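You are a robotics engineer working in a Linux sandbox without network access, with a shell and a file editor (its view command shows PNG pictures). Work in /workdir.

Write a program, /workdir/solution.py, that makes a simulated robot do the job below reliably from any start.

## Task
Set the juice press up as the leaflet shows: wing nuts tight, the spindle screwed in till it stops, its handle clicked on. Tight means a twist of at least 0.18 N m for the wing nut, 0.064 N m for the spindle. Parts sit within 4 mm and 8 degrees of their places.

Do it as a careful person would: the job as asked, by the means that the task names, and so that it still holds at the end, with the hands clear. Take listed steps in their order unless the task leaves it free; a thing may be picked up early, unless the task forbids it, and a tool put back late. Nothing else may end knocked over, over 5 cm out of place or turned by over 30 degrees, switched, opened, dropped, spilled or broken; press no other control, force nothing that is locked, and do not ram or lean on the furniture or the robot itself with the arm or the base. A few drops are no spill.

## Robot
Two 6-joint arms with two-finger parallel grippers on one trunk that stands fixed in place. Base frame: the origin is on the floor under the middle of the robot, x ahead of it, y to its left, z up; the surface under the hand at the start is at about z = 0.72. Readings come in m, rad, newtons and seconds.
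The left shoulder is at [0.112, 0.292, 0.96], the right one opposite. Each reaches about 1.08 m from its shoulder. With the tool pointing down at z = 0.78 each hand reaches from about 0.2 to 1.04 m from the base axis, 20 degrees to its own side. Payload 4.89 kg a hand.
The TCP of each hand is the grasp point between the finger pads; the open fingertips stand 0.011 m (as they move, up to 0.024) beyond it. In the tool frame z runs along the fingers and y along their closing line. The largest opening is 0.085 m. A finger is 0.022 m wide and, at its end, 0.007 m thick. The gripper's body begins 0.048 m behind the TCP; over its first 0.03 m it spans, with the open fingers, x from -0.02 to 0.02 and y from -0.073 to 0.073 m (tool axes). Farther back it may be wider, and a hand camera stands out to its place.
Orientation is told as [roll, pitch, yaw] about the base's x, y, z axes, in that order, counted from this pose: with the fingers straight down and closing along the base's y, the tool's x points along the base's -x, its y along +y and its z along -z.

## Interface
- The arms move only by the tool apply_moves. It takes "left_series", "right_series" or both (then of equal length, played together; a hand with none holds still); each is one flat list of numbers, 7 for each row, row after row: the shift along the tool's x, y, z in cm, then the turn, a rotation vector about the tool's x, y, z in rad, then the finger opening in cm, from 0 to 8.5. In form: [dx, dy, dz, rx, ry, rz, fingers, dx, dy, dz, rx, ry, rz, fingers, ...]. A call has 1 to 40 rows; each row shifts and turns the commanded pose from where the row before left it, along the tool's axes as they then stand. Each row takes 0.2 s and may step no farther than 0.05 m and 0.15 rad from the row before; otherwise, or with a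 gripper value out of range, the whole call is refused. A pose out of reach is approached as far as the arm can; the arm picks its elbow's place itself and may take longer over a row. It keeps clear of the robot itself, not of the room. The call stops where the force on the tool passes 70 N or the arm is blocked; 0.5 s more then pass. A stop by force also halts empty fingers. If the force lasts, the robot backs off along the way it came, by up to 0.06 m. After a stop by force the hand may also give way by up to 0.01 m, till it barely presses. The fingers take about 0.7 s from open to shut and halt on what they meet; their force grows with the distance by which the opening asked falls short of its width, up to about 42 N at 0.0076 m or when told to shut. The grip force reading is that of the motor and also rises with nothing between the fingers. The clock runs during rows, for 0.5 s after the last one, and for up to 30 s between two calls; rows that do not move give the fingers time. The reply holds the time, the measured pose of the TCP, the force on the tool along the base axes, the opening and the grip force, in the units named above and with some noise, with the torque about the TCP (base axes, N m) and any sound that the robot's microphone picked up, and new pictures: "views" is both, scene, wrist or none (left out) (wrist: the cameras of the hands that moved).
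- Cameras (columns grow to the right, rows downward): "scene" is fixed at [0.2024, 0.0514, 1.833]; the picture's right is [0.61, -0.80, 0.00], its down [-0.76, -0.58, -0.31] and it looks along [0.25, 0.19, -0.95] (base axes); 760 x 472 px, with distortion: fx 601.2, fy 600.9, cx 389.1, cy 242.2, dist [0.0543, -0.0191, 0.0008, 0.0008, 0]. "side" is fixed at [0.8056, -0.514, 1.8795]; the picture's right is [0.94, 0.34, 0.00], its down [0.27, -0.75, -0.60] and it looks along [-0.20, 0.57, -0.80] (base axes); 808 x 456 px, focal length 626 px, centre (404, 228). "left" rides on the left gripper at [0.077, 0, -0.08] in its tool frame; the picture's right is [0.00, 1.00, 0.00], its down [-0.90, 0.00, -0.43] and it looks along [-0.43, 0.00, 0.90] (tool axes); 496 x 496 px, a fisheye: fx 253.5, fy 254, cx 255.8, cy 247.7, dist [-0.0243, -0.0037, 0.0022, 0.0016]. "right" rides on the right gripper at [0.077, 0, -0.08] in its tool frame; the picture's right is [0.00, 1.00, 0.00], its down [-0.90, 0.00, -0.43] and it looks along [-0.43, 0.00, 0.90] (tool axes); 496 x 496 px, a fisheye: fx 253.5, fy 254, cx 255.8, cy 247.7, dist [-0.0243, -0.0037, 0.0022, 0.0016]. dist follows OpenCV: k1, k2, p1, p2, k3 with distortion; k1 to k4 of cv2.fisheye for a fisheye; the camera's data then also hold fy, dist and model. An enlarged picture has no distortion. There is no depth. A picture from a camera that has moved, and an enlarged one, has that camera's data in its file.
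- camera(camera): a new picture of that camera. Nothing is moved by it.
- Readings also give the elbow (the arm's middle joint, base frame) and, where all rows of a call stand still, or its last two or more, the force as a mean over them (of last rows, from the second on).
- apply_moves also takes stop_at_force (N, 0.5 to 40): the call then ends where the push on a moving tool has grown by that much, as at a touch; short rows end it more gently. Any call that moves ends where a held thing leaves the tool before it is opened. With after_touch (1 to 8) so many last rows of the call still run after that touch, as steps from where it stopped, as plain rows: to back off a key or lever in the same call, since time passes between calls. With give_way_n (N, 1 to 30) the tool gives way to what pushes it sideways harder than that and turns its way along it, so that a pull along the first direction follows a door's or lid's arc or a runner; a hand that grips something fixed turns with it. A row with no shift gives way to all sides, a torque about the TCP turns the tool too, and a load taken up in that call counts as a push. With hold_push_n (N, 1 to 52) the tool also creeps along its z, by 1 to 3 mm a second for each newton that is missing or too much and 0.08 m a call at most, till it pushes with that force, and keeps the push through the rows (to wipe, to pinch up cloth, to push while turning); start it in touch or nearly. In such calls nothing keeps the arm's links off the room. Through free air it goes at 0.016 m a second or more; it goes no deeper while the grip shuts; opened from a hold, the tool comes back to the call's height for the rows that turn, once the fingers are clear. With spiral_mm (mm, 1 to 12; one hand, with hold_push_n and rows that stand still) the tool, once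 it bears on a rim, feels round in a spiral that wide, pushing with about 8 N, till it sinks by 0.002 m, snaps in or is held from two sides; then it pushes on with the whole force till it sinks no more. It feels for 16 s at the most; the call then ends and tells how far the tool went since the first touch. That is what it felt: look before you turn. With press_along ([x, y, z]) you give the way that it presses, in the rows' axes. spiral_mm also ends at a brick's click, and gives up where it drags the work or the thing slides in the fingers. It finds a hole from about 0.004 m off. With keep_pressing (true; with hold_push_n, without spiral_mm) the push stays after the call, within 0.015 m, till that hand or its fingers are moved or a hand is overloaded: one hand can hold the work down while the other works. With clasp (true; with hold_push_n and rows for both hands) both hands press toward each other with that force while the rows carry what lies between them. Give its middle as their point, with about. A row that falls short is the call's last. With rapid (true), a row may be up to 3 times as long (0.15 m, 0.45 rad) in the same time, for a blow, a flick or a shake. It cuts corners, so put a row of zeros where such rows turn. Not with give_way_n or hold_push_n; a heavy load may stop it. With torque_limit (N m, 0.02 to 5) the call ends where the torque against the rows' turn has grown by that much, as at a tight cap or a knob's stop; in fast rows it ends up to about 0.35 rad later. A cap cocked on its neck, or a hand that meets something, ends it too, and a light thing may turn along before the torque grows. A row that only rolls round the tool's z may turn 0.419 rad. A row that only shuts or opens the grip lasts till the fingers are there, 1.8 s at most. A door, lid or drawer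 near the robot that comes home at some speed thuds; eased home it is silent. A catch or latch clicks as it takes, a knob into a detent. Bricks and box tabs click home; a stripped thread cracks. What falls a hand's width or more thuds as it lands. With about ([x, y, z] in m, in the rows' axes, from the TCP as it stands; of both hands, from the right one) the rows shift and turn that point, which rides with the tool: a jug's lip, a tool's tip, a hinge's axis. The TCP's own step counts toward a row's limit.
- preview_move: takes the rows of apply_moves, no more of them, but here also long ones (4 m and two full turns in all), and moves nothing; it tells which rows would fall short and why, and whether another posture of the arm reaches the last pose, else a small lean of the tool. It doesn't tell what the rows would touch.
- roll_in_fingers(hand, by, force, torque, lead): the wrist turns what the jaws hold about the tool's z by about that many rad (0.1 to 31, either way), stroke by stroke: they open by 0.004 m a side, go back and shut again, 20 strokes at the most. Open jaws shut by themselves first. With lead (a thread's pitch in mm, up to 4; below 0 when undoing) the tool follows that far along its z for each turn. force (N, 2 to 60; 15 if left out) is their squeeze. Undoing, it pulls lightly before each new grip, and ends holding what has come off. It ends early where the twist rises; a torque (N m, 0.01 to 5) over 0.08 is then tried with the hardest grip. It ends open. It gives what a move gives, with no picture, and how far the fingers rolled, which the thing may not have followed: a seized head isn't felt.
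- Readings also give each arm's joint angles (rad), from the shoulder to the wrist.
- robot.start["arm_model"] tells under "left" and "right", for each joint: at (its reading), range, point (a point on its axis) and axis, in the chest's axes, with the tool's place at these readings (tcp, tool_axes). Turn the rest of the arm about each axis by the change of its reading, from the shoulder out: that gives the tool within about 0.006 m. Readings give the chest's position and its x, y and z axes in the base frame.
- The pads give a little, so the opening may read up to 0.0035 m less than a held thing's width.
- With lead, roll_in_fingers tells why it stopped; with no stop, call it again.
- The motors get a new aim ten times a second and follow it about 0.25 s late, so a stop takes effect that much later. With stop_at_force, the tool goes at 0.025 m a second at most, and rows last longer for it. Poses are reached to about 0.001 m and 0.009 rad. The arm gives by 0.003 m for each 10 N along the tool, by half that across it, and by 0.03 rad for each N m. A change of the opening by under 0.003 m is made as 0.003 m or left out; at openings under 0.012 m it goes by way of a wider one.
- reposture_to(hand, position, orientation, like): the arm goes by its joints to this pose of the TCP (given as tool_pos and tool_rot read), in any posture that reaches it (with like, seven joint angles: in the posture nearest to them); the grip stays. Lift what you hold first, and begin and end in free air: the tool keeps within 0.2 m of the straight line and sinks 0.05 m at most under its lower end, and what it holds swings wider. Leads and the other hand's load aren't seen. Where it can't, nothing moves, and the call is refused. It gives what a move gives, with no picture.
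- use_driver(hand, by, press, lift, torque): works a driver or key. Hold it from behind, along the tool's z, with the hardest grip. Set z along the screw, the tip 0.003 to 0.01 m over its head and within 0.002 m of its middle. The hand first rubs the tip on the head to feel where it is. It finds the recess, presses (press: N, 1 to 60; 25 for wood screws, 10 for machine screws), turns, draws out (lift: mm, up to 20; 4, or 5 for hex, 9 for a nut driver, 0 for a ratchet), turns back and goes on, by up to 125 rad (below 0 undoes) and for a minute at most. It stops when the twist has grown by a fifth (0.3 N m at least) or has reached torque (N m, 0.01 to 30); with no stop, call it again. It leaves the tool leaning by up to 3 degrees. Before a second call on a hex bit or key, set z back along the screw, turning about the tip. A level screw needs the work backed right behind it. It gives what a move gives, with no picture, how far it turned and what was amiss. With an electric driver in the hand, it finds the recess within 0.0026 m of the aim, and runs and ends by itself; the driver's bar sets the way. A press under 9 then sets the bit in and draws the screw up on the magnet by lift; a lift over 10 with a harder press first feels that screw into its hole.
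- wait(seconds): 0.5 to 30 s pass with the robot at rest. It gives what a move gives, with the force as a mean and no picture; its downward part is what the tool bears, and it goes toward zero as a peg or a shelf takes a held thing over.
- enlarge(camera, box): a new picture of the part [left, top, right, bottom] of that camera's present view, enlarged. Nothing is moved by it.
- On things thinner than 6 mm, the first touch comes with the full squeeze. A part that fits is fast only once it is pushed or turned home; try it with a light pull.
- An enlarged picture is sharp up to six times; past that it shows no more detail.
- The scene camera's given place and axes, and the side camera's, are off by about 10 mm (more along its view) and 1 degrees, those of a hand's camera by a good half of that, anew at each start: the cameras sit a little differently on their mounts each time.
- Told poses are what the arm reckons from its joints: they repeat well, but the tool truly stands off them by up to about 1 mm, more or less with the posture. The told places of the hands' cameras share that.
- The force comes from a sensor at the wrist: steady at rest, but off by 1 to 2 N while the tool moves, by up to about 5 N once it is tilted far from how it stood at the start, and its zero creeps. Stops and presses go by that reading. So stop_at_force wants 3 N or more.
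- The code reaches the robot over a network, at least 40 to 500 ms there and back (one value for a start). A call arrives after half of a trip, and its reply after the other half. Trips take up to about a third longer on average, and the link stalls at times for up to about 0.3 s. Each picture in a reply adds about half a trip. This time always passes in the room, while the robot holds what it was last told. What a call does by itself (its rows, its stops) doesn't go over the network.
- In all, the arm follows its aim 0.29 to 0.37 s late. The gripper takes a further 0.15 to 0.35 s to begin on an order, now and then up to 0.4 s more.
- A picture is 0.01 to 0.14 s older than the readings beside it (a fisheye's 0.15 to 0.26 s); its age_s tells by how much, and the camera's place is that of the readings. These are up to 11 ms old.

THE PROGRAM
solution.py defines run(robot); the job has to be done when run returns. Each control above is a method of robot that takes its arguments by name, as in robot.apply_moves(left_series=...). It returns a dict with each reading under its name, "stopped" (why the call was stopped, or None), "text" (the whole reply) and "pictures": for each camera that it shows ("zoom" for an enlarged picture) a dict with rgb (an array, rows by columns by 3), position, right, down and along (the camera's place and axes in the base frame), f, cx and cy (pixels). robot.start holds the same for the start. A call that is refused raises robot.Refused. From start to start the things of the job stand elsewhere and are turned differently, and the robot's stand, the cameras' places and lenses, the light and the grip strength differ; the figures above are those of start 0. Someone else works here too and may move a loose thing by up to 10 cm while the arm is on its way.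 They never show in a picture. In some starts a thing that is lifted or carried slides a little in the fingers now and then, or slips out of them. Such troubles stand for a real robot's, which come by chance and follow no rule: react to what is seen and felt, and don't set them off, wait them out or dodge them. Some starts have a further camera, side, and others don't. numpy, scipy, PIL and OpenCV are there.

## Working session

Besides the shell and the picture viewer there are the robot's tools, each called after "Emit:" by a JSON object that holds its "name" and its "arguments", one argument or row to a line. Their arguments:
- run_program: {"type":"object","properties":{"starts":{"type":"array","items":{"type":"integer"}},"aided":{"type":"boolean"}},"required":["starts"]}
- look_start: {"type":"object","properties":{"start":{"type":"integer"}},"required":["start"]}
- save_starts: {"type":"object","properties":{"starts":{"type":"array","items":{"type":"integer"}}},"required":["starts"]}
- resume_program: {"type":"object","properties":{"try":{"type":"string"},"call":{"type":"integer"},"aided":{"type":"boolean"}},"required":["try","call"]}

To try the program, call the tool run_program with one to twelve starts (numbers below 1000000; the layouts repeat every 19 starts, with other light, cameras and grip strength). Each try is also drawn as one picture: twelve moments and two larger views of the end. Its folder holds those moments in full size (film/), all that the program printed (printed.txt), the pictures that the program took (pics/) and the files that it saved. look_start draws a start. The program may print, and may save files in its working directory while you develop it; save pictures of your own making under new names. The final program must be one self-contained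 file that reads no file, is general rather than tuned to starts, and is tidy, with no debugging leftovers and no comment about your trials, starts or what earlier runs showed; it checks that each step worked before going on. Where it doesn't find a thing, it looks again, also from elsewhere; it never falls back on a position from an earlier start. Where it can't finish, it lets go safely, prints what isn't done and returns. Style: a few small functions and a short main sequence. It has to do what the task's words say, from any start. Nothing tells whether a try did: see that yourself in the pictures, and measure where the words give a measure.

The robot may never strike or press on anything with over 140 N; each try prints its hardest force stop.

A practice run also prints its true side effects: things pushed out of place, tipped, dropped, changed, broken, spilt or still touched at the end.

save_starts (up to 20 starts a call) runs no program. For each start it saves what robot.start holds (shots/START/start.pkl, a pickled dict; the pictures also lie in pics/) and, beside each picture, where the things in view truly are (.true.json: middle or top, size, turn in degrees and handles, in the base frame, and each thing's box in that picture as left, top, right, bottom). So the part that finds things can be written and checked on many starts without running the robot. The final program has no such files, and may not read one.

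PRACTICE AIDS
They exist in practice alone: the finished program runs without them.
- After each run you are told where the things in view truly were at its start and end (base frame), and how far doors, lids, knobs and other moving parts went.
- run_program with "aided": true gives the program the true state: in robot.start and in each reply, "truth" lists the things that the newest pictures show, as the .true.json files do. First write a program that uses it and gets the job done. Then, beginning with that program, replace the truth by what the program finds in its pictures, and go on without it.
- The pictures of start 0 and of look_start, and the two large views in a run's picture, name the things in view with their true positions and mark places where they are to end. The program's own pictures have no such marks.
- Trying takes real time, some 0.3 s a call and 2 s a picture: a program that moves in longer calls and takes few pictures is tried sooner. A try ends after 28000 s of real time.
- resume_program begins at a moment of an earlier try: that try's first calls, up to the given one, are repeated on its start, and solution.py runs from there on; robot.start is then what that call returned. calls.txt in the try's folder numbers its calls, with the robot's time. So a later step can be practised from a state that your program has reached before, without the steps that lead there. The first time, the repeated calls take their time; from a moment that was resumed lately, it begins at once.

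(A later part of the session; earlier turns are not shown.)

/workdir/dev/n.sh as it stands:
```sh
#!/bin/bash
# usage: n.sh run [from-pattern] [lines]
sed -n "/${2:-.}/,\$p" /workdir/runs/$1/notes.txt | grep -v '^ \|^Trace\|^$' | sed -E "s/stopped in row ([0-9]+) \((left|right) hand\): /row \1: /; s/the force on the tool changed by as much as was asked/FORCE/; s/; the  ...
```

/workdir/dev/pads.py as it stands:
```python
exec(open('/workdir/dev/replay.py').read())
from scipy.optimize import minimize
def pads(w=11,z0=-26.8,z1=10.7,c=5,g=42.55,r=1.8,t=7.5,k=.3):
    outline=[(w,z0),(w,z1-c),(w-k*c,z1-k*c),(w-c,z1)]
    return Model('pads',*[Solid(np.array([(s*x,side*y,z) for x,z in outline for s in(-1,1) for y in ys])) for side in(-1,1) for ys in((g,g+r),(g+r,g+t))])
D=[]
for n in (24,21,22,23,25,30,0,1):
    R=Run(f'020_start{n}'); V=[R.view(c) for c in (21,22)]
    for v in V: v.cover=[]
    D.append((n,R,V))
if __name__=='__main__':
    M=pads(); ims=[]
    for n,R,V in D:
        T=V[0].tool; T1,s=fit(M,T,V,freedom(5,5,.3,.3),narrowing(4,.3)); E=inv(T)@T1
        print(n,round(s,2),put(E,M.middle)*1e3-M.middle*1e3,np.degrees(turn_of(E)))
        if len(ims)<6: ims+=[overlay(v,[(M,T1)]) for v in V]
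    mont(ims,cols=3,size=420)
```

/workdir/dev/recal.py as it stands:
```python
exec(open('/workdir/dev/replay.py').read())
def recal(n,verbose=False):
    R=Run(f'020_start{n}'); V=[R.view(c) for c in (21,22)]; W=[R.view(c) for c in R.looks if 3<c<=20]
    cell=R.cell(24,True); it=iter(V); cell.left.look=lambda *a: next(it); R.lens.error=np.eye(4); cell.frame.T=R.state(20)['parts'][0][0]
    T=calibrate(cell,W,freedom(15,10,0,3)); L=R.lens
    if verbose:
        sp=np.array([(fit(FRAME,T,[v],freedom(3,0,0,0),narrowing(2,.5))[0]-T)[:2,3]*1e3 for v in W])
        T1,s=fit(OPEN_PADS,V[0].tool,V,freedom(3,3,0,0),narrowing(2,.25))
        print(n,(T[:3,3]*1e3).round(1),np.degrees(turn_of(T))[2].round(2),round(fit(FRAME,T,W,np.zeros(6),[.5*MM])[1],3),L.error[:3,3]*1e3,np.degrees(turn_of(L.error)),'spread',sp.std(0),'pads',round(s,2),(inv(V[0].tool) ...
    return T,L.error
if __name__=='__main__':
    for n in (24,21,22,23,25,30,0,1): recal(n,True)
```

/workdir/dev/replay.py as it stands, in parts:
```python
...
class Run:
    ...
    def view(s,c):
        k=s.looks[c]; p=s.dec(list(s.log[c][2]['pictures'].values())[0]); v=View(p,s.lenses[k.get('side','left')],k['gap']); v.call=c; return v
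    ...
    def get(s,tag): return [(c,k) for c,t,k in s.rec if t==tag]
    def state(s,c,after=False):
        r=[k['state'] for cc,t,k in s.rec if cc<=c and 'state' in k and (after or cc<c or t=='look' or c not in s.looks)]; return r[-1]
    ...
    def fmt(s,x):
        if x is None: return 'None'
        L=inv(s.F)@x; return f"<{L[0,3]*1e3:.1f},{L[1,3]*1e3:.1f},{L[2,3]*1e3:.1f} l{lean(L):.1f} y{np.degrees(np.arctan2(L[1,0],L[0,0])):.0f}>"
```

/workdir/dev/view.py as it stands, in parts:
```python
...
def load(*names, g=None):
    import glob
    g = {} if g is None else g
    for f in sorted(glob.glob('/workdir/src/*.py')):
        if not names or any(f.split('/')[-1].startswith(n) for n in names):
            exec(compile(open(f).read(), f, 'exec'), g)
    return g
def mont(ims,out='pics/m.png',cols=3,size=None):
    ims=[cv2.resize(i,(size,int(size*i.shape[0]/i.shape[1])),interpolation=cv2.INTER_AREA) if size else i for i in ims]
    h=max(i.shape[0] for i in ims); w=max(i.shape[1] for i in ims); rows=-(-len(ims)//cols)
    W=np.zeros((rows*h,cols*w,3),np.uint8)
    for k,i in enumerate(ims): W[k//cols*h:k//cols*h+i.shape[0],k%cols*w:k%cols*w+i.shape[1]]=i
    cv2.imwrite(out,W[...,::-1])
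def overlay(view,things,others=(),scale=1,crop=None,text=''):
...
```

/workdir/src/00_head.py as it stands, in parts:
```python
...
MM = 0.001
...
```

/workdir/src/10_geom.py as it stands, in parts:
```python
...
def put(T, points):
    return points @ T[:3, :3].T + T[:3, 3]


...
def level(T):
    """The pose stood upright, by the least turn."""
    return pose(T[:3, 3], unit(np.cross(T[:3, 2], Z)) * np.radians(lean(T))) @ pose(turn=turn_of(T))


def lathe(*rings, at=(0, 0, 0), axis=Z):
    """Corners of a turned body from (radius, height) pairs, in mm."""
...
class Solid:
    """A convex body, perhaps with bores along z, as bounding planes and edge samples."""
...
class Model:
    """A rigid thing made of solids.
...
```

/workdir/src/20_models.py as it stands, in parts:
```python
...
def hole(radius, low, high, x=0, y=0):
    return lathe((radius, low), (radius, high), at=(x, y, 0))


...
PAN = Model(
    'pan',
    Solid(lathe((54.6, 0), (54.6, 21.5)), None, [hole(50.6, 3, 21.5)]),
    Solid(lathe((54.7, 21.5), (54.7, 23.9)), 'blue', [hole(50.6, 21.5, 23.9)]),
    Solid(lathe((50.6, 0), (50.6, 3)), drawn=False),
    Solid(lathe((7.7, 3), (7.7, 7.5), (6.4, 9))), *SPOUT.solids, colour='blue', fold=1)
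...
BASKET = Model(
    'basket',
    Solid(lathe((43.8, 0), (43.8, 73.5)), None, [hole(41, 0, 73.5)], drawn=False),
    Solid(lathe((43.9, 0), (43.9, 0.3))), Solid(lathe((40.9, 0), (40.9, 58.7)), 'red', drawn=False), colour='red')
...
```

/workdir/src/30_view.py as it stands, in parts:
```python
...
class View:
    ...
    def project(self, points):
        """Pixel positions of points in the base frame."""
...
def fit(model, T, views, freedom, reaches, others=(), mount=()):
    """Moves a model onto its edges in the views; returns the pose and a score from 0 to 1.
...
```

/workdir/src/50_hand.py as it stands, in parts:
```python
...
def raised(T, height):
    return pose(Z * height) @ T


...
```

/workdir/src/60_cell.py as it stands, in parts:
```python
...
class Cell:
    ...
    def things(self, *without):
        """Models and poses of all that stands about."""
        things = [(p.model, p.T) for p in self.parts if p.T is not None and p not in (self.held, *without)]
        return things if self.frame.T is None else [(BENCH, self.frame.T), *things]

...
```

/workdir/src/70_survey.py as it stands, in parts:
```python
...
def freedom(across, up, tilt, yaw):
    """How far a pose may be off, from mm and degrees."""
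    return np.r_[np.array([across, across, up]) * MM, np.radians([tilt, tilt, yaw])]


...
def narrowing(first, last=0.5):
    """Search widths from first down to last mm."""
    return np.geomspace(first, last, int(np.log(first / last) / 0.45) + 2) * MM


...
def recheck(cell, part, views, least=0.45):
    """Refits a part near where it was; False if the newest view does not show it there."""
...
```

View /workdir/pics/m.png

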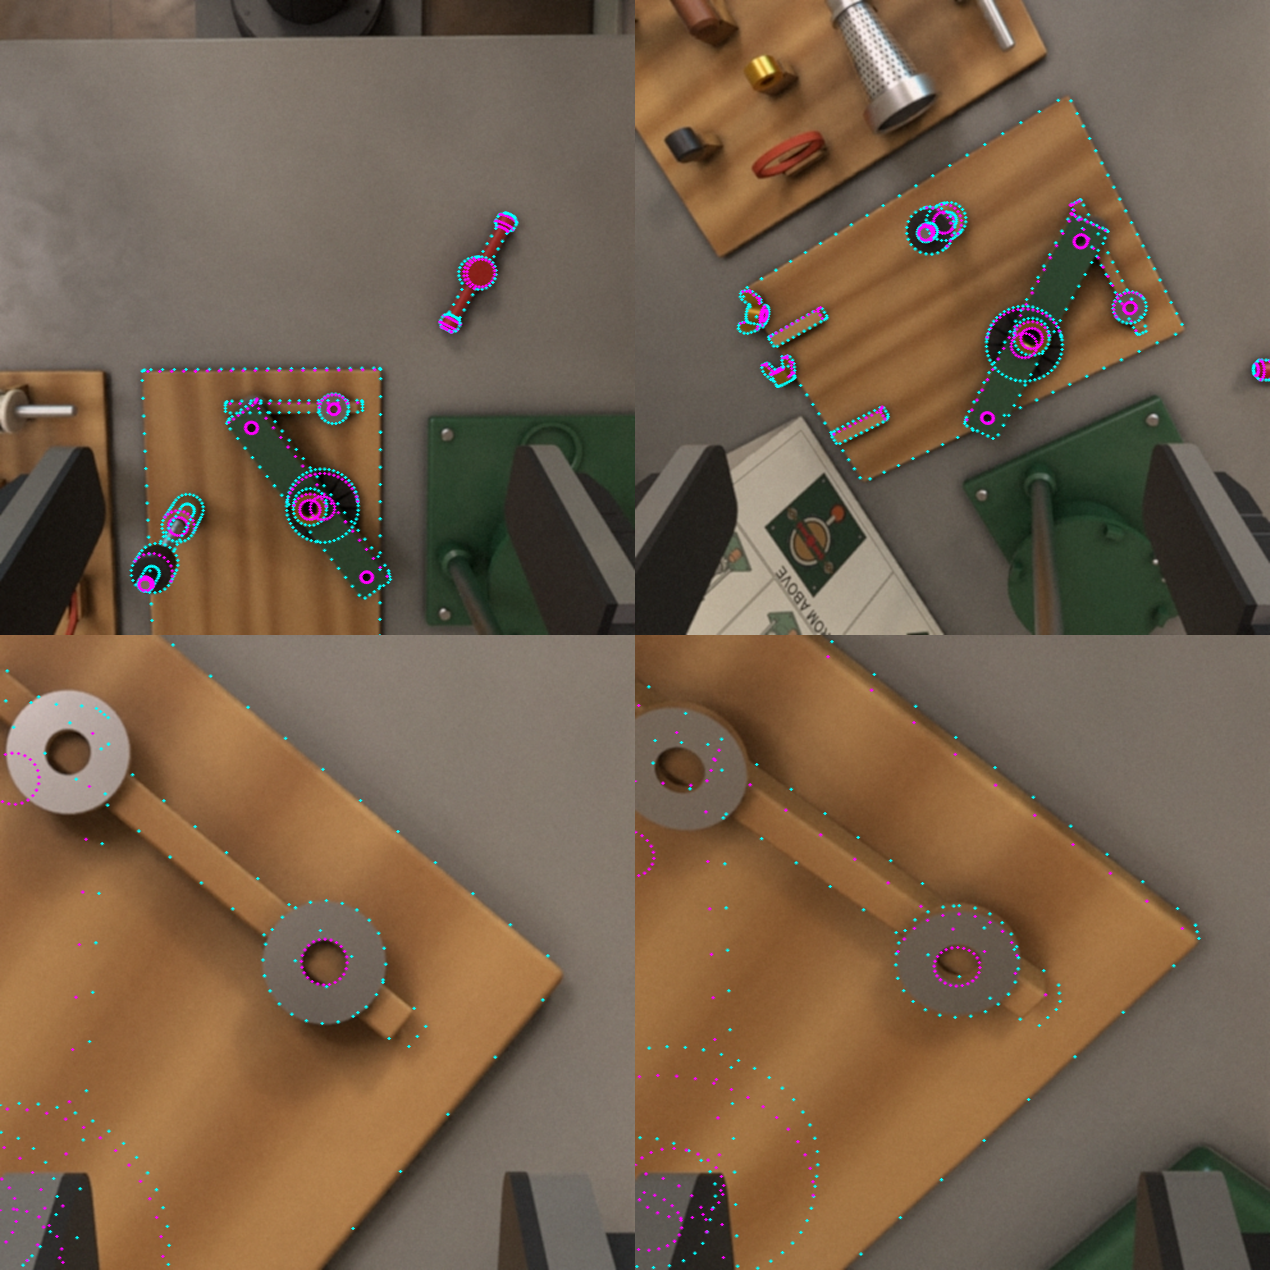

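```bash
cd /workdir
for n in 21 29; do echo == $n; W=165 dev/n.sh 019_start$n . 2000 | grep -v "follow\|regrip\|torque_limit\|hold_push_n: 4" | grep -B4 -A2 "met something\|missed\|not go down" ; done
```

```text
== 21
[87 185s]   find drain disc <-235.0,-180.0,-0.7 l0.0 y-1> 0.656
[89 190s]   approach Grip(w60 c0.0 tilt0) <-234.9,-180.0,-0.3 l0.0 y-0> 0.597 lean 0
[91 196s]      ! {stop_at_force: 6} row 19: FORCE[] F [0.3,0.0,1.8] M [-0.03,0.05,0.03]
[92 197s]      ! {stop_at_force: 6} row 3: FORCE[] F [0.2,-0.1,1.2] M [-0.01,0.05,0.02]
[92 197s]    close_on TROUBLE the fingers met something beside the drain disc
[106 217s]    search drain disc <-292.3,-179.4,0.0 l0.0 y1>
[106 217s]   find drain disc <-292.3,-179.4,0.0 l0.0 y1> 0.738
--
[362 704s]   find wing nut <-137.2,-34.7,8.5 l86.6 y164> 0.702
[362 704s]   approach None <-137.2,-34.7,8.5 l86.6 y164> 0.702 lean 13
[366 715s]    find wing nut <-137.1,-34.6,8.8 l85.7 y163> 0.716
[368 721s]    approach Grip(w21 c5.3 tilt90) <-137.1,-34.8,8.8 l86.2 y163> 0.766 lean 12
[373 731s]     close_on TROUBLE the fingers missed the wing nut
[379 742s]   find wing nut <-134.7,-30.5,9.2 l88.2 y163> 0.759
[379 742s]   approach None <-134.7,-30.5,9.2 l88.2 y163> 0.759 lean 6
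[383 754s]    find wing nut <-134.9,-30.5,9.2 l89.3 y163> 0.728
[385 760s]    approach Grip(w21 c5.3 tilt90) <-134.7,-30.6,9.1 l88.6 y163> 0.759 lean 12
[390 770s]     close_on TROUBLE the fingers missed the wing nut
[396 780s]   find wing nut <-134.7,-27.3,9.4 l86.0 y160> 0.774
[396 780s]   approach None <-134.7,-27.3,9.4 l86.0 y160> 0.774 lean 13
== 29
[141 302s]   hold <-204.4,54.8,22.9 l0.9 y-0> moved [1.5,2.6,-2.8] [-0.7,-0.3,0.8] 0.746 gap 3.5 F [0.0,0.9,-3.2]
[143 308s]    hold <-0.8,0.9,99.5 l0.8 y-15> moved [-0.2,0.1,-0.0] [-0.5,0.0,0.1] 0.906 gap 3.5 F [0.6,1.0,-2.9]
[143 308s]   carry <-1.1,-0.6,71.3 l0.0 y-15> 0.726 lean 0
[146 330s]      ! {hold_push_n: 8,spiral_mm: 4} None [] F [-0.4,1.7,4.0] M [0.09,-0.16,-0.03]
[147 332s]    lower TROUBLE the basket did not go down into its place
[149 335s]  hold <-0.8,-1.8,107.7 l0.2 y-17> moved [-0.8,0.1,0.1] [-0.3,-0.6,-0.1] 0.863 gap 3.5 F [-0.5,0.4,-4.2]
[151 336s]    hold <-1.8,1.2,99.9 l0.3 y-15> moved [0.2,-0.4,-0.1] [0.1,0.0,-0.1] 0.9 gap 3.5 F [-0.5,0.5,-3.4]
[151 336s]   carry <-0.2,-1.6,71.3 l0.0 y-15> 0.693 lean 1
[153 341s]      ! {stop_at_force: 8} row 11: FORCE[] F [-1.4,0.5,-0.2] M [0.04,-0.2,-0.02]
[154 358s]      ! {hold_push_n: 8,spiral_mm: 4} None [] F [5.0,2.5,5.5] M [0.03,-0.13,0.06]
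[155 360s]    lower TROUBLE the basket did not go down into its place
[157 363s]  hold <-3.0,-1.3,108.0 l1.0 y-14> moved [-0.3,0.4,0.0] [-0.5,-0.3,0.0] 0.84 gap 3.5 F [-0.6,0.4,-2.8]
[159 369s]    hold <-251.0,21.1,21.7 l1.1 y30> moved [-0.5,-0.1,0.7] [1.0,0.2,0.0] 0.588 gap 3.5 F [-0.7,0.8,-2.9]
--
[407 849s]   find wing nut <17.3,-226.9,17.1 l89.1 y-163> 0.452
[407 849s]   approach None <17.3,-226.9,17.1 l89.1 y-163> 0.452 lean 13
[411 856s]    find wing nut <17.3,-226.8,16.8 l89.0 y-163> 0.434
[413 860s]    approach Grip(w21 c5.3 tilt90) <17.4,-227.1,16.3 l90.1 y-163> 0.84 lean 22
[418 869s]     close_on TROUBLE the fingers missed the wing nut
[424 878s]   find wing nut <15.0,-224.3,16.9 l90.0 y-163> 0.037
[424 878s]   approach None <15.0,-224.3,16.9 l90.0 y-163> 0.037 lean 26
```

```bash
cd /workdir; W=150 dev/n.sh 019_start22 "DONE washer" 2000 | grep -v "follow\|regrip\|torque_limit\|hold_push_n: 4\|release\|lower" | sed -n 8,62p
```

```text
[231 540s]   carry <0.1,-78.2,215.3 l0.0 y-90> 0.509 lean 0
[236 552s]   confirm washer <-0.1,-78.6,212.5 l0.2 y-90> 0.728
[236 552s] do DONE washer
[240 559s]   find wing nut <132.8,-49.6,7.8 l91.3 y-93> 0.717
[240 559s]   approach None <132.8,-49.6,7.8 l91.3 y-93> 0.717 lean 26
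[244 567s]    find wing nut <132.7,-49.8,8.0 l91.0 y-93> 0.719
[246 573s]    approach Grip(w37.6 c0.8 tilt108) <132.7,-49.7,8.1 l90.9 y-94> 0.696 lean 17
[251 585s]    close_on gap 38.0 F [0.3,0.0,0.1] off [0.6,-0.3,-1.0]
[253 587s]    hold <132.8,-49.9,28.6 l90.1 y-94> moved [-0.4,-0.2,-0.1] [-0.0,0.8,0.2] 0.681 gap 38.0 F [-0.1,-0.1,-0.7]
[255 593s]     hold <60.1,199.9,28.9 l89.9 y-90> moved [0.6,-0.1,0.2] [-0.1,0.1,-0.1] 0.679 gap 38.0 F [0.0,-0.2,-0.5]
[255 593s]    carry <60.4,200.0,9.5 l90.0 y-90> 0.679 lean 17
[259 604s]   put_aside True wing nut <60.6,199.6,9.2 l89.9 y-90>
[263 610s]   find wing nut <60.7,201.0,9.0 l90.4 y-90> 0.771
[263 610s]   approach None <60.7,201.0,9.0 l90.4 y-90> 0.771 lean 6
[267 619s]    find wing nut <60.8,201.1,8.7 l90.5 y-90> 0.77
[269 624s]    approach Grip(w21 c4.0 tilt90) <61.0,201.0,8.6 l91.2 y-90> 0.792 lean 5
[274 636s]    close_on gap 20.4 F [-0.9,-0.1,0.3] off [0.1,-0.5,-0.1]
[276 638s]    hold <61.7,200.5,28.5 l91.9 y-90> moved [-0.4,0.8,0.1] [-0.6,2.3,-0.4] 0.731 gap 20.4 F [-1.0,0.1,-0.3]
[278 643s]     hold <50.4,210.4,29.1 l89.5 y0> moved [-0.2,-0.5,0.0] [0.3,0.1,-0.3] 0.743 gap 20.4 F [-0.6,0.4,0.0]
[278 643s]    carry <50.0,210.4,9.5 l90.0 y-0> 0.743 lean 10
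[282 654s]   put_aside True wing nut <50.8,210.8,8.7 l90.0 y-0>
[286 660s]   find wing nut <50.3,210.9,7.8 l90.0 y0> 0.769
[286 660s]   approach None <50.3,210.9,7.8 l90.0 y0> 0.769 lean 7
[290 668s]    find wing nut <50.0,210.6,8.4 l89.9 y0> 0.729
[292 674s]    approach Grip(w37.6 c0.0 tilt90) <50.4,210.6,8.4 l90.5 y-0> 0.656 lean 0
[297 685s]    close_on gap 38.0 F [-0.3,0.8,0.3] off [0.0,-0.1,0.1]
[299 688s]    hold <51.4,210.4,28.0 l91.2 y0> moved [-0.1,0.5,-0.0] [-0.5,0.7,-0.5] 0.65 gap 38.0 F [-1.1,-0.2,-0.5]
[301 693s]     hold <40.5,193.8,29.7 l89.8 y120> moved [-0.1,-0.8,-0.0] [-0.5,-0.2,0.3] 0.784 gap 38.0 F [-1.2,-0.1,-0.2]
[301 693s]    carry <40.9,194.8,9.5 l90.0 y120> 0.784 lean 1
[305 704s]   put_aside True wing nut <41.3,195.4,8.8 l89.9 y120>
[309 710s]   find wing nut <41.4,195.3,8.2 l90.0 y120> 0.675
[309 710s]   approach None <41.4,195.3,8.2 l90.0 y120> 0.675 lean 0
[313 717s]    find wing nut <41.4,195.5,8.5 l90.2 y120> 0.7
[315 720s]    approach Grip(w37.6 c0.5 tilt90) <41.4,195.5,8.5 l90.5 y120> 0.7 lean 1
[320 732s]    close_on gap 38.0 F [-1.1,0.2,0.7] off [0.4,-0.4,0.8]
[322 735s]    hold <41.5,194.9,28.0 l91.3 y120> moved [-0.2,-0.5,0.0] [-0.5,0.8,0.4] 0.752 gap 38.0 F [-0.9,0.9,-0.8]
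[324 738s]     hold <40.1,200.6,29.6 l90.1 y90> moved [-0.1,0.2,0.0] [-0.4,0.1,-0.1] 0.793 gap 38.0 F [-1.3,0.1,-0.9]
[324 738s]    carry <39.6,200.0,9.5 l90.0 y90> 0.793 lean 1
[328 749s]   put_aside True wing nut <39.1,200.6,8.9 l90.3 y90>
[332 755s]   find wing nut <39.3,200.5,8.5 l90.8 y89> 0.763
[332 755s]   approach None <39.3,200.5,8.5 l90.8 y89> 0.763 lean 7
[336 764s]    find wing nut <39.0,200.1,8.9 l90.8 y90> 0.775
[338 767s]    approach Grip(w37.6 c0.0 tilt90) <39.0,200.1,8.7 l90.7 y90> 0.704 lean 1
[343 779s]    close_on gap 38.0 F [-0.7,0.1,0.8] off [-0.2,0.6,0.2]
[345 782s]    hold <38.7,200.5,28.1 l91.0 y90> moved [-0.3,0.4,0.0] [-0.3,0.3,0.0] 0.711 gap 38.0 F [-1.2,0.6,-0.4]
[347 785s]     hold <41.4,193.9,30.2 l90.1 y120> moved [0.3,-0.0,0.1] [-0.2,0.2,-0.2] 0.807 gap 38.0 F [-1.0,-0.1,-0.1]
[347 785s]    carry <40.9,194.8,9.5 l90.0 y120> 0.807 lean 0
[351 796s]   put_aside True wing nut <41.2,194.4,9.0 l89.8 y120>
[351 796s]   fit_on TROUBLE the wing nut cannot be picked up
[357 807s]   find wing nut <41.9,194.5,8.2 l89.9 y120> 0.695
[357 807s]   approach None <41.9,194.5,8.2 l89.9 y120> 0.695 lean 0
[361 814s]    find wing nut <41.7,194.6,8.4 l90.2 y119> 0.693
[363 817s]    approach Grip(w37.6 c0.0 tilt90) <41.7,194.7,8.3 l90.5 y119> 0.704 lean 0
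[368 829s]    close_on gap 38.0 F [-0.4,0.4,0.1] off [-0.5,0.5,-0.9]
[370 832s]    hold <41.5,194.5,28.6 l90.9 y119> moved [0.3,0.1,-0.0] [-0.6,0.4,0.1] 0.755 gap 38.0 F [-0.5,0.3,-0.3]
```

```bash
cd /workdir; export OMP_NUM_THREADS=1 OPENBLAS_NUM_THREADS=1; cat > /tmp/a.py <<'E'
exec(open('/workdir/dev/replay.py').read())
R=Run('019_start21'); R2=Run('019_start29')
print([R.log[c][2]['left_finger_gap'] for c in (373,390)],R2.log[418][2]['left_finger_gap'])
for c in [*range(143,149),*range(151,157)]:
    n,k,r=R2.log[c]
    if 'left_tool_pos' not in r: continue
    cell=R2.cell(c,True); hold=cell.parts[4].hold
    print(c,{a:b for a,b in k.items() if 'series' not in a and 'along' not in a},R2.fmt(cell.left.T@hold),r['left_force'],(r['stopped'] or '')[:60], [l for l in r['text'].splitlines() if 'since' in l or 'went' in l])
ims=[overlay(R.view(372),R.cell(372).things()[1:],R.view(372).cover), overlay(R.view(389),R.cell(389).things()[1:],R.view(389).cover),overlay(R2.view(417),R2.cell(417).things()[1:],R2.view(417).cover)]
for c in (143,149,151): cell=R2.cell(c,True); th=[(BASKET,cell.parts[4].T),(PAN,cell.parts[3].T)]; ims.append(overlay(R2.view(c),th,th+R2.view(c).cover))
mont(ims,cols=3,size=430)
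E
python /tmp/a.py; W=165 dev/n.sh 019_start29 "DONE pan" 60 | grep -v "release\|approach"| head -42
```

```text
[0.0121, 0.0128] 0.012
144 {'stop_at_force': 8} <-1.0,-0.4,92.6 l0.1 y-15> [0.5, 1.0, -2.4]  []
145 {'stop_at_force': 8} <-0.4,-0.3,75.1 l0.3 y-15> [-0.2, 2.9, 4.4]  []
146 {'hold_push_n': 8, 'spiral_mm': 4} <-1.7,-0.6,74.7 l0.3 y-17> [-0.4, 1.7, 4.0]  ['the left tool went since the first touch: [0.0006, -0.0019, -0.0005]']
147 {'stop_at_force': 8} <-1.4,-0.5,74.4 l0.3 y-17> [-0.2, 2.5, 10.5]  []
148 {'stop_at_force': 15} <-1.8,-1.1,107.8 l0.5 y-17> [-0.5, 0.4, -4.2]  []
152 {'stop_at_force': 8} <-0.5,-1.3,93.2 l0.3 y-15> [-1.0, 1.1, -2.4]  []
153 {'stop_at_force': 8} <0.9,-1.3,74.8 l0.2 y-15> [-1.4, 0.5, -0.2] stopped in row 11 (left hand): the force on the tool changed []
154 {'hold_push_n': 8, 'spiral_mm': 4} <-2.6,-0.8,74.1 l0.8 y-14> [5.0, 2.5, 5.5]  ['the left tool went since the first touch: [-0.0048, 0.0004, -0.0002]']
155 {'stop_at_force': 8} <-2.7,-0.3,73.8 l0.7 y-14> [4.8, 2.7, 8.8]  []
156 {'stop_at_force': 15} <-3.9,-1.5,108.0 l0.4 y-14> [-0.6, 0.4, -2.8]  []
[64 148s] do DONE pan
[112 246s]    search drain disc <-224.1,-338.4,0.2 l0.0 y-0> cpu 9s
[112 246s]   find drain disc <-224.1,-338.4,0.2 l0.0 y-0> 0.7 cpu 10s
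[119 260s]   close_on gap 59.5 F [-0.9,0.8,1.3] off [-0.5,0.2,-0.1]
[121 262s]   hold <-223.9,-338.4,19.9 l0.8 y-1> moved [-0.0,0.2,-0.0] [0.2,-0.6,0.0] 0.62 gap 59.5 F [-0.4,0.6,0.1]
[123 270s]    hold <0.2,0.7,99.1 l0.6 y-75> moved [-0.7,0.6,-0.0] [-0.2,0.5,-0.0] 0.661 gap 59.5 F [0.4,0.1,0.6]
[123 270s]   carry <-0.6,-0.3,66.1 l0.0 y-75> 0.744 lean 1
[125 276s]   lower <-0.1,-0.4,66.2 l0.1 y-75> gap 59.5 F [-0.7,0.6,5.2]
[128 281s]   confirm drain disc <-0.9,-0.4,66.2 l0.5 y-76> 0.678
[128 281s] do DONE drain disc cpu 13s
[132 287s]   find basket <-204.4,50.9,-0.1 l0.0 y0> 0.725
[139 299s]   close_on gap 3.5 F [0.0,1.1,1.7] off [0.1,0.0,-0.1]
[141 302s]   hold <-204.4,54.8,22.9 l0.9 y-0> moved [1.5,2.6,-2.8] [-0.7,-0.3,0.8] 0.746 gap 3.5 F [0.0,0.9,-3.2]
[143 308s]    hold <-0.8,0.9,99.5 l0.8 y-15> moved [-0.2,0.1,-0.0] [-0.5,0.0,0.1] 0.906 gap 3.5 F [0.6,1.0,-2.9]
[143 308s]   carry <-1.1,-0.6,71.3 l0.0 y-15> 0.726 lean 0
[146 330s]      ! {hold_push_n: 8,spiral_mm: 4} None [] F [-0.4,1.7,4.0] M [0.09,-0.16,-0.03]
[147 332s]    lower TROUBLE the basket did not go down into its place
[149 335s]  hold <-0.8,-1.8,107.7 l0.2 y-17> moved [-0.8,0.1,0.1] [-0.3,-0.6,-0.1] 0.863 gap 3.5 F [-0.5,0.4,-4.2]
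[151 336s]    hold <-1.8,1.2,99.9 l0.3 y-15> moved [0.2,-0.4,-0.1] [0.1,0.0,-0.1] 0.9 gap 3.5 F [-0.5,0.5,-3.4]
[151 336s]   carry <-0.2,-1.6,71.3 l0.0 y-15> 0.693 lean 1
[153 341s]      ! {stop_at_force: 8} row 11: FORCE[] F [-1.4,0.5,-0.2] M [0.04,-0.2,-0.02]
[154 358s]      ! {hold_push_n: 8,spiral_mm: 4} None [] F [5.0,2.5,5.5] M [0.03,-0.13,0.06]
[155 360s]    lower TROUBLE the basket did not go down into its place
[157 363s]  hold <-3.0,-1.3,108.0 l1.0 y-14> moved [-0.3,0.4,0.0] [-0.5,-0.3,0.0] 0.84 gap 3.5 F [-0.6,0.4,-2.8]
[159 369s]    hold <-251.0,21.1,21.7 l1.1 y30> moved [-0.5,-0.1,0.7] [1.0,0.2,0.0] 0.588 gap 3.5 F [-0.7,0.8,-2.9]
[159 369s]   carry <-250.0,20.0,1.0 l0.0 y30> 0.588 lean 2
[161 373s]   lower <-250.4,20.2,2.4 l0.1 y30> gap 3.5 F [-0.3,0.1,1.0]
[167 383s]   find basket <-249.6,19.2,0.4 l0.0 y29> 0.674
[174 395s]   close_on gap 3.2 F [-1.7,-0.2,1.8] off [-0.5,-0.4,-0.5]
[176 397s]   hold <-247.4,21.1,20.5 l2.5 y29> moved [-0.6,-0.1,0.2] [-2.2,-1.0,0.1] 0.55 gap 3.2 F [-0.4,0.5,-2.9]
[178 401s]    hold <-5.7,-0.9,100.2 l3.1 y-15> moved [1.1,-2.3,0.2] [2.7,1.1,-0.6] 0.836 gap 3.2 F [-0.1,0.5,-3.0]
[180 403s]    hold <-1.7,0.6,100.1 l0.1 y-15> moved [0.0,0.1,-0.1] [0.0,-0.0,-0.2] 0.84 gap 3.2 F [-0.3,0.5,-3.0]
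[180 403s]   carry <-0.2,-0.5,71.3 l0.0 y-15> 0.763 lean 1
[182 408s]   lower <0.6,-0.2,72.4 l0.2 y-15> gap 3.2 F [-1.0,-0.2,1.8]
[185 413s]   confirm basket <0.5,0.4,71.8 l0.3 y-15> 0.942
[185 413s] do DONE basket
[189 423s]   find pressing plate <-93.8,235.7,0.8 l0.0 y1> 0.662
[196 435s]   close_on gap 23.7 F [0.3,0.8,1.5] off [-0.2,-0.2,-0.2]
[198 437s]   hold <-93.3,235.9,21.1 l0.5 y2> moved [-0.8,-0.1,0.1] [-0.0,0.5,-0.0] 0.67 gap 23.7 F [-0.6,0.1,1.2]
[199 441s]      ! {} row 11: the held thing left the tool[heard: thud] F [-0.7,0.5,1.6] M [-0.09,-0.09,-0.01]
[199 441s]    carry TROUBLE the arm did not arrive: row 11: the held thing left the tool
[215 463s]    search pressing plate <-186.9,132.2,0.5 l0.0 y2>
```

View /workdir/pics/m.png

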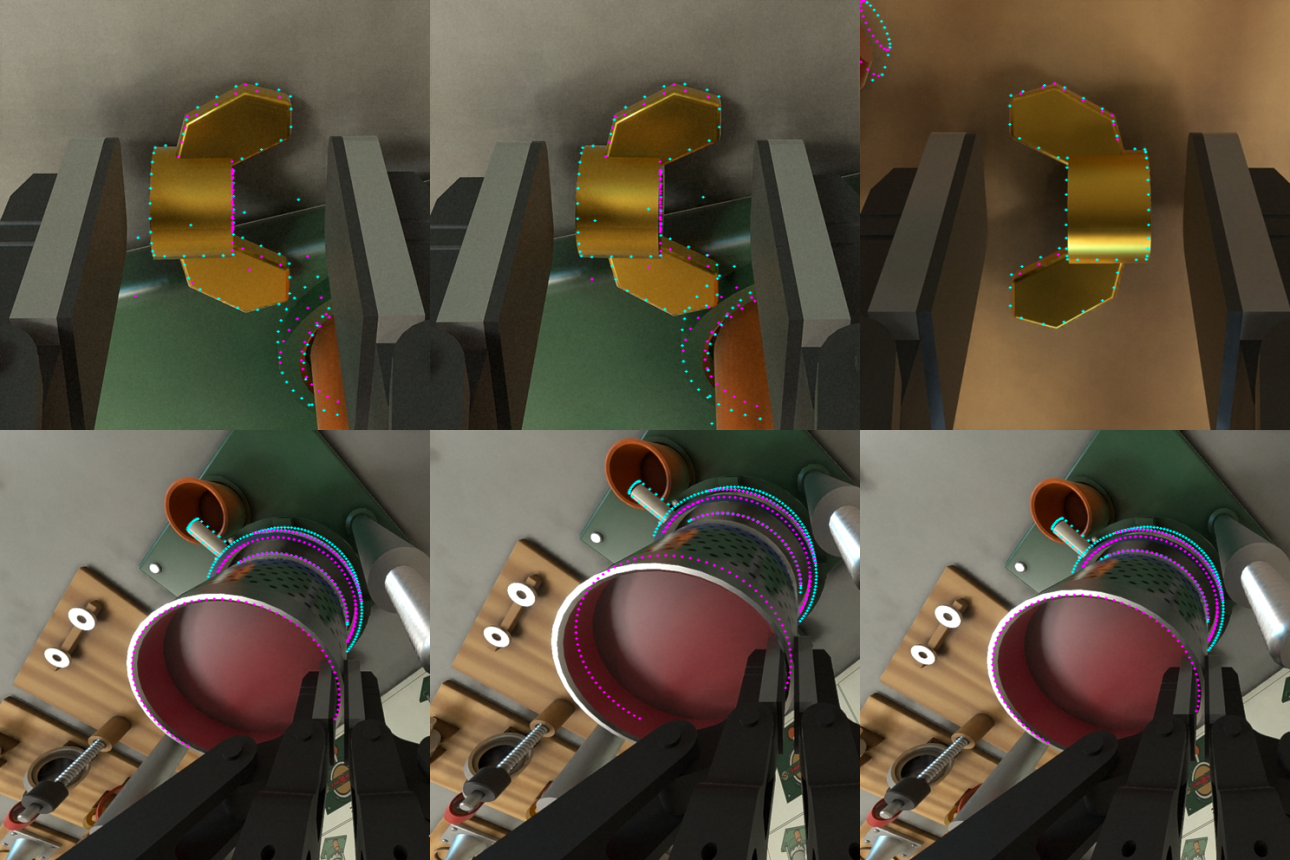

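```bash
cd /workdir; export OMP_NUM_THREADS=1 OPENBLAS_NUM_THREADS=1; cat > /tmp/a.py <<'E'
exec(open('/workdir/dev/replay.py').read())
R=Run('019_start29'); ims=[]
for c,a in ((130,132),(132,132),(134,134),(138,138),(141,141),(176,176)):
    v=R.view(c); T=[k['state'] for cc,t,k in R.rec if cc==a and 'state' in k][-1]['parts'][4][0]
    if c in(141,176): T=v.tool@R.state(c+2)['parts'][4][1]
    ims.append(overlay(v,[(BASKET,T)],v.cover,scale=2,crop=430,text=str(c)))
mont(ims,cols=3)
E
python /tmp/a.py
```

```text
(no output)
```

View /workdir/pics/m.png

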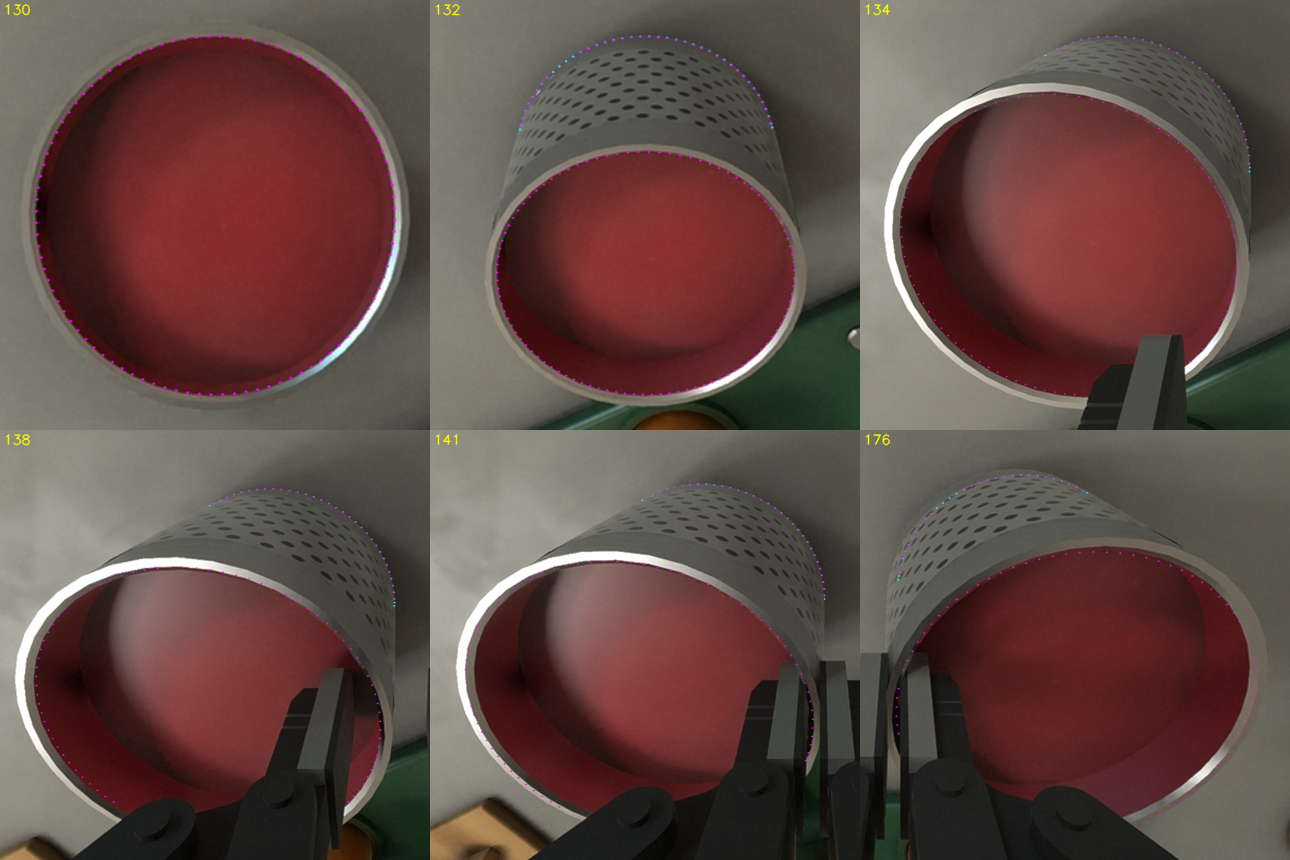

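```bash
cd /workdir; export OMP_NUM_THREADS=1 OPENBLAS_NUM_THREADS=1; cat > dev/sets.py <<'E'
__name__='x'; exec(open('/workdir/dev/recal.py').read())
import os
CAL=pickle.load(open('/workdir/dev/cal.pkl','rb')) if os.path.exists('/workdir/dev/cal.pkl') else {}
def load_run(name):
    R=Run(name); n=int(name.split('start')[1])
    if name<'020' and n in (24,21,22,23,25,30):
        if n not in CAL: CAL[n]=recal(n); pickle.dump(CAL,open('/workdir/dev/cal.pkl','wb'))
        R.F,R.lens.error=CAL[n][0],CAL[n][1]
    return R
def picks(R,model):
    """yields dict(far views, hover, grasp, held views, T, index)"""
    looks=sorted(R.looks)
    for c,k in R.get('close_on'):
        st=k['state']; i=st['held']
        if i is None or st['hand']!='left': continue
        cell=R.cell(c,True)
        if cell.parts[i].model.name!=model.name: continue
        before=[x for x in looks if x<c]; after=[x for x in looks if x>c]
        f=[cc for cc,kk in R.get('find') if cc<c][-1]; far=[x for x in looks if x<=f][-2:]
        yield dict(R=R,far=[R.view(x) for x in far],hover=R.view(before[-2]),grasp=R.view(before[-1]),held=[R.view(x) for x in after[:2]],T=cell.parts[i].T,others=cell.things()[1:],c=c,hold=cell.parts[i].hold)
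E
cat > /tmp/a.py <<'E'
exec(open('/workdir/dev/sets.py').read())
D=[d for n in (21,22,23,24,25,27,29,30) for d in list(picks(load_run(f'019_start{n}'),BASKET))[:1]]
def basket(ro=44.3,ri=41,zt=74.5,zl=71.5,rb=43.8):
    return Model('basket',Solid(lathe((43.5,0),(43.5,zl)),None,[hole(41,0,zl)],drawn=False),Solid(lathe((ro,zl),(ro,zt)),None,[hole(ri,zl,zt)]),
      Solid(lathe((rb,0),(rb,.3))),Solid(lathe((40.9,0),(40.9,58.7)),'red',drawn=False),colour='red')
def score(M):
    out=[]
    for d in D:
        T=raised(level(d['T']),d['R'].F[2,3]-d['T'][2,3]); out.append(fit(M,T,[*d['far'],d['hover'],d['grasp']],freedom(2,0,0,0),[1.2*MM,.6*MM,.4*MM],d['others'])[1])
    return np.mean(out)
print('old',score(BASKET))
def basket(ro=44.3,ri=41,zt=74.5,zl=71.5,rb=43.8,zo=73.5):
    s=Solid(lathe((43.5,0),(43.5,zt)),None,[hole(ri,0,zt)],drawn=False)
    return Model('basket',s,Solid(lathe((ro,zo-.2),(ro,zo)),None,[hole(ri+.5,zo-.2,zo)]),
      Solid(lathe((rb,0),(rb,.3))),Solid(lathe((40.9,0),(40.9,58.7)),'red',drawn=False),colour='red')
ims=[]
for d in D[:3]:
    T=raised(level(d['T']),d['R'].F[2,3]-d['T'][2,3]); T=fit(BASKET,T,d['far'],freedom(2,0,0,0),narrowing(2),d['others'])[0]
    for v in (d['far'][0],d['grasp']):
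        im=cv2.resize(v.rgb,None,fx=4,fy=4,interpolation=cv2.INTER_CUBIC); a=np.linspace(0,6.283,90)
        for r,z,col in ((41,73.5,(255,0,255)),(44,73.5,(0,255,255))):
            uv=(v.project(put(T,np.c_[r*np.cos(a),r*np.sin(a),0*a+z]*MM))+.5)*4-.5
            for u in uv: cv2.circle(im,tuple(np.round(u).astype(int).tolist()),3,col,-1)
        c=(uv.min(0)+uv.max(0))/2; w=np.ptp(uv,axis=0).max()*.54; s=215/w; ims.append(cv2.warpAffine(cv2.GaussianBlur(im,(0,0),.8),np.array([[s,0,215-s*c[0]],[0,s,215-s*c[1]]]),(430,430)))
mont(ims[::2]+ims[1::2],cols=3)
E
python /tmp/a.py
```

```text
old 0.6041165058504676
```

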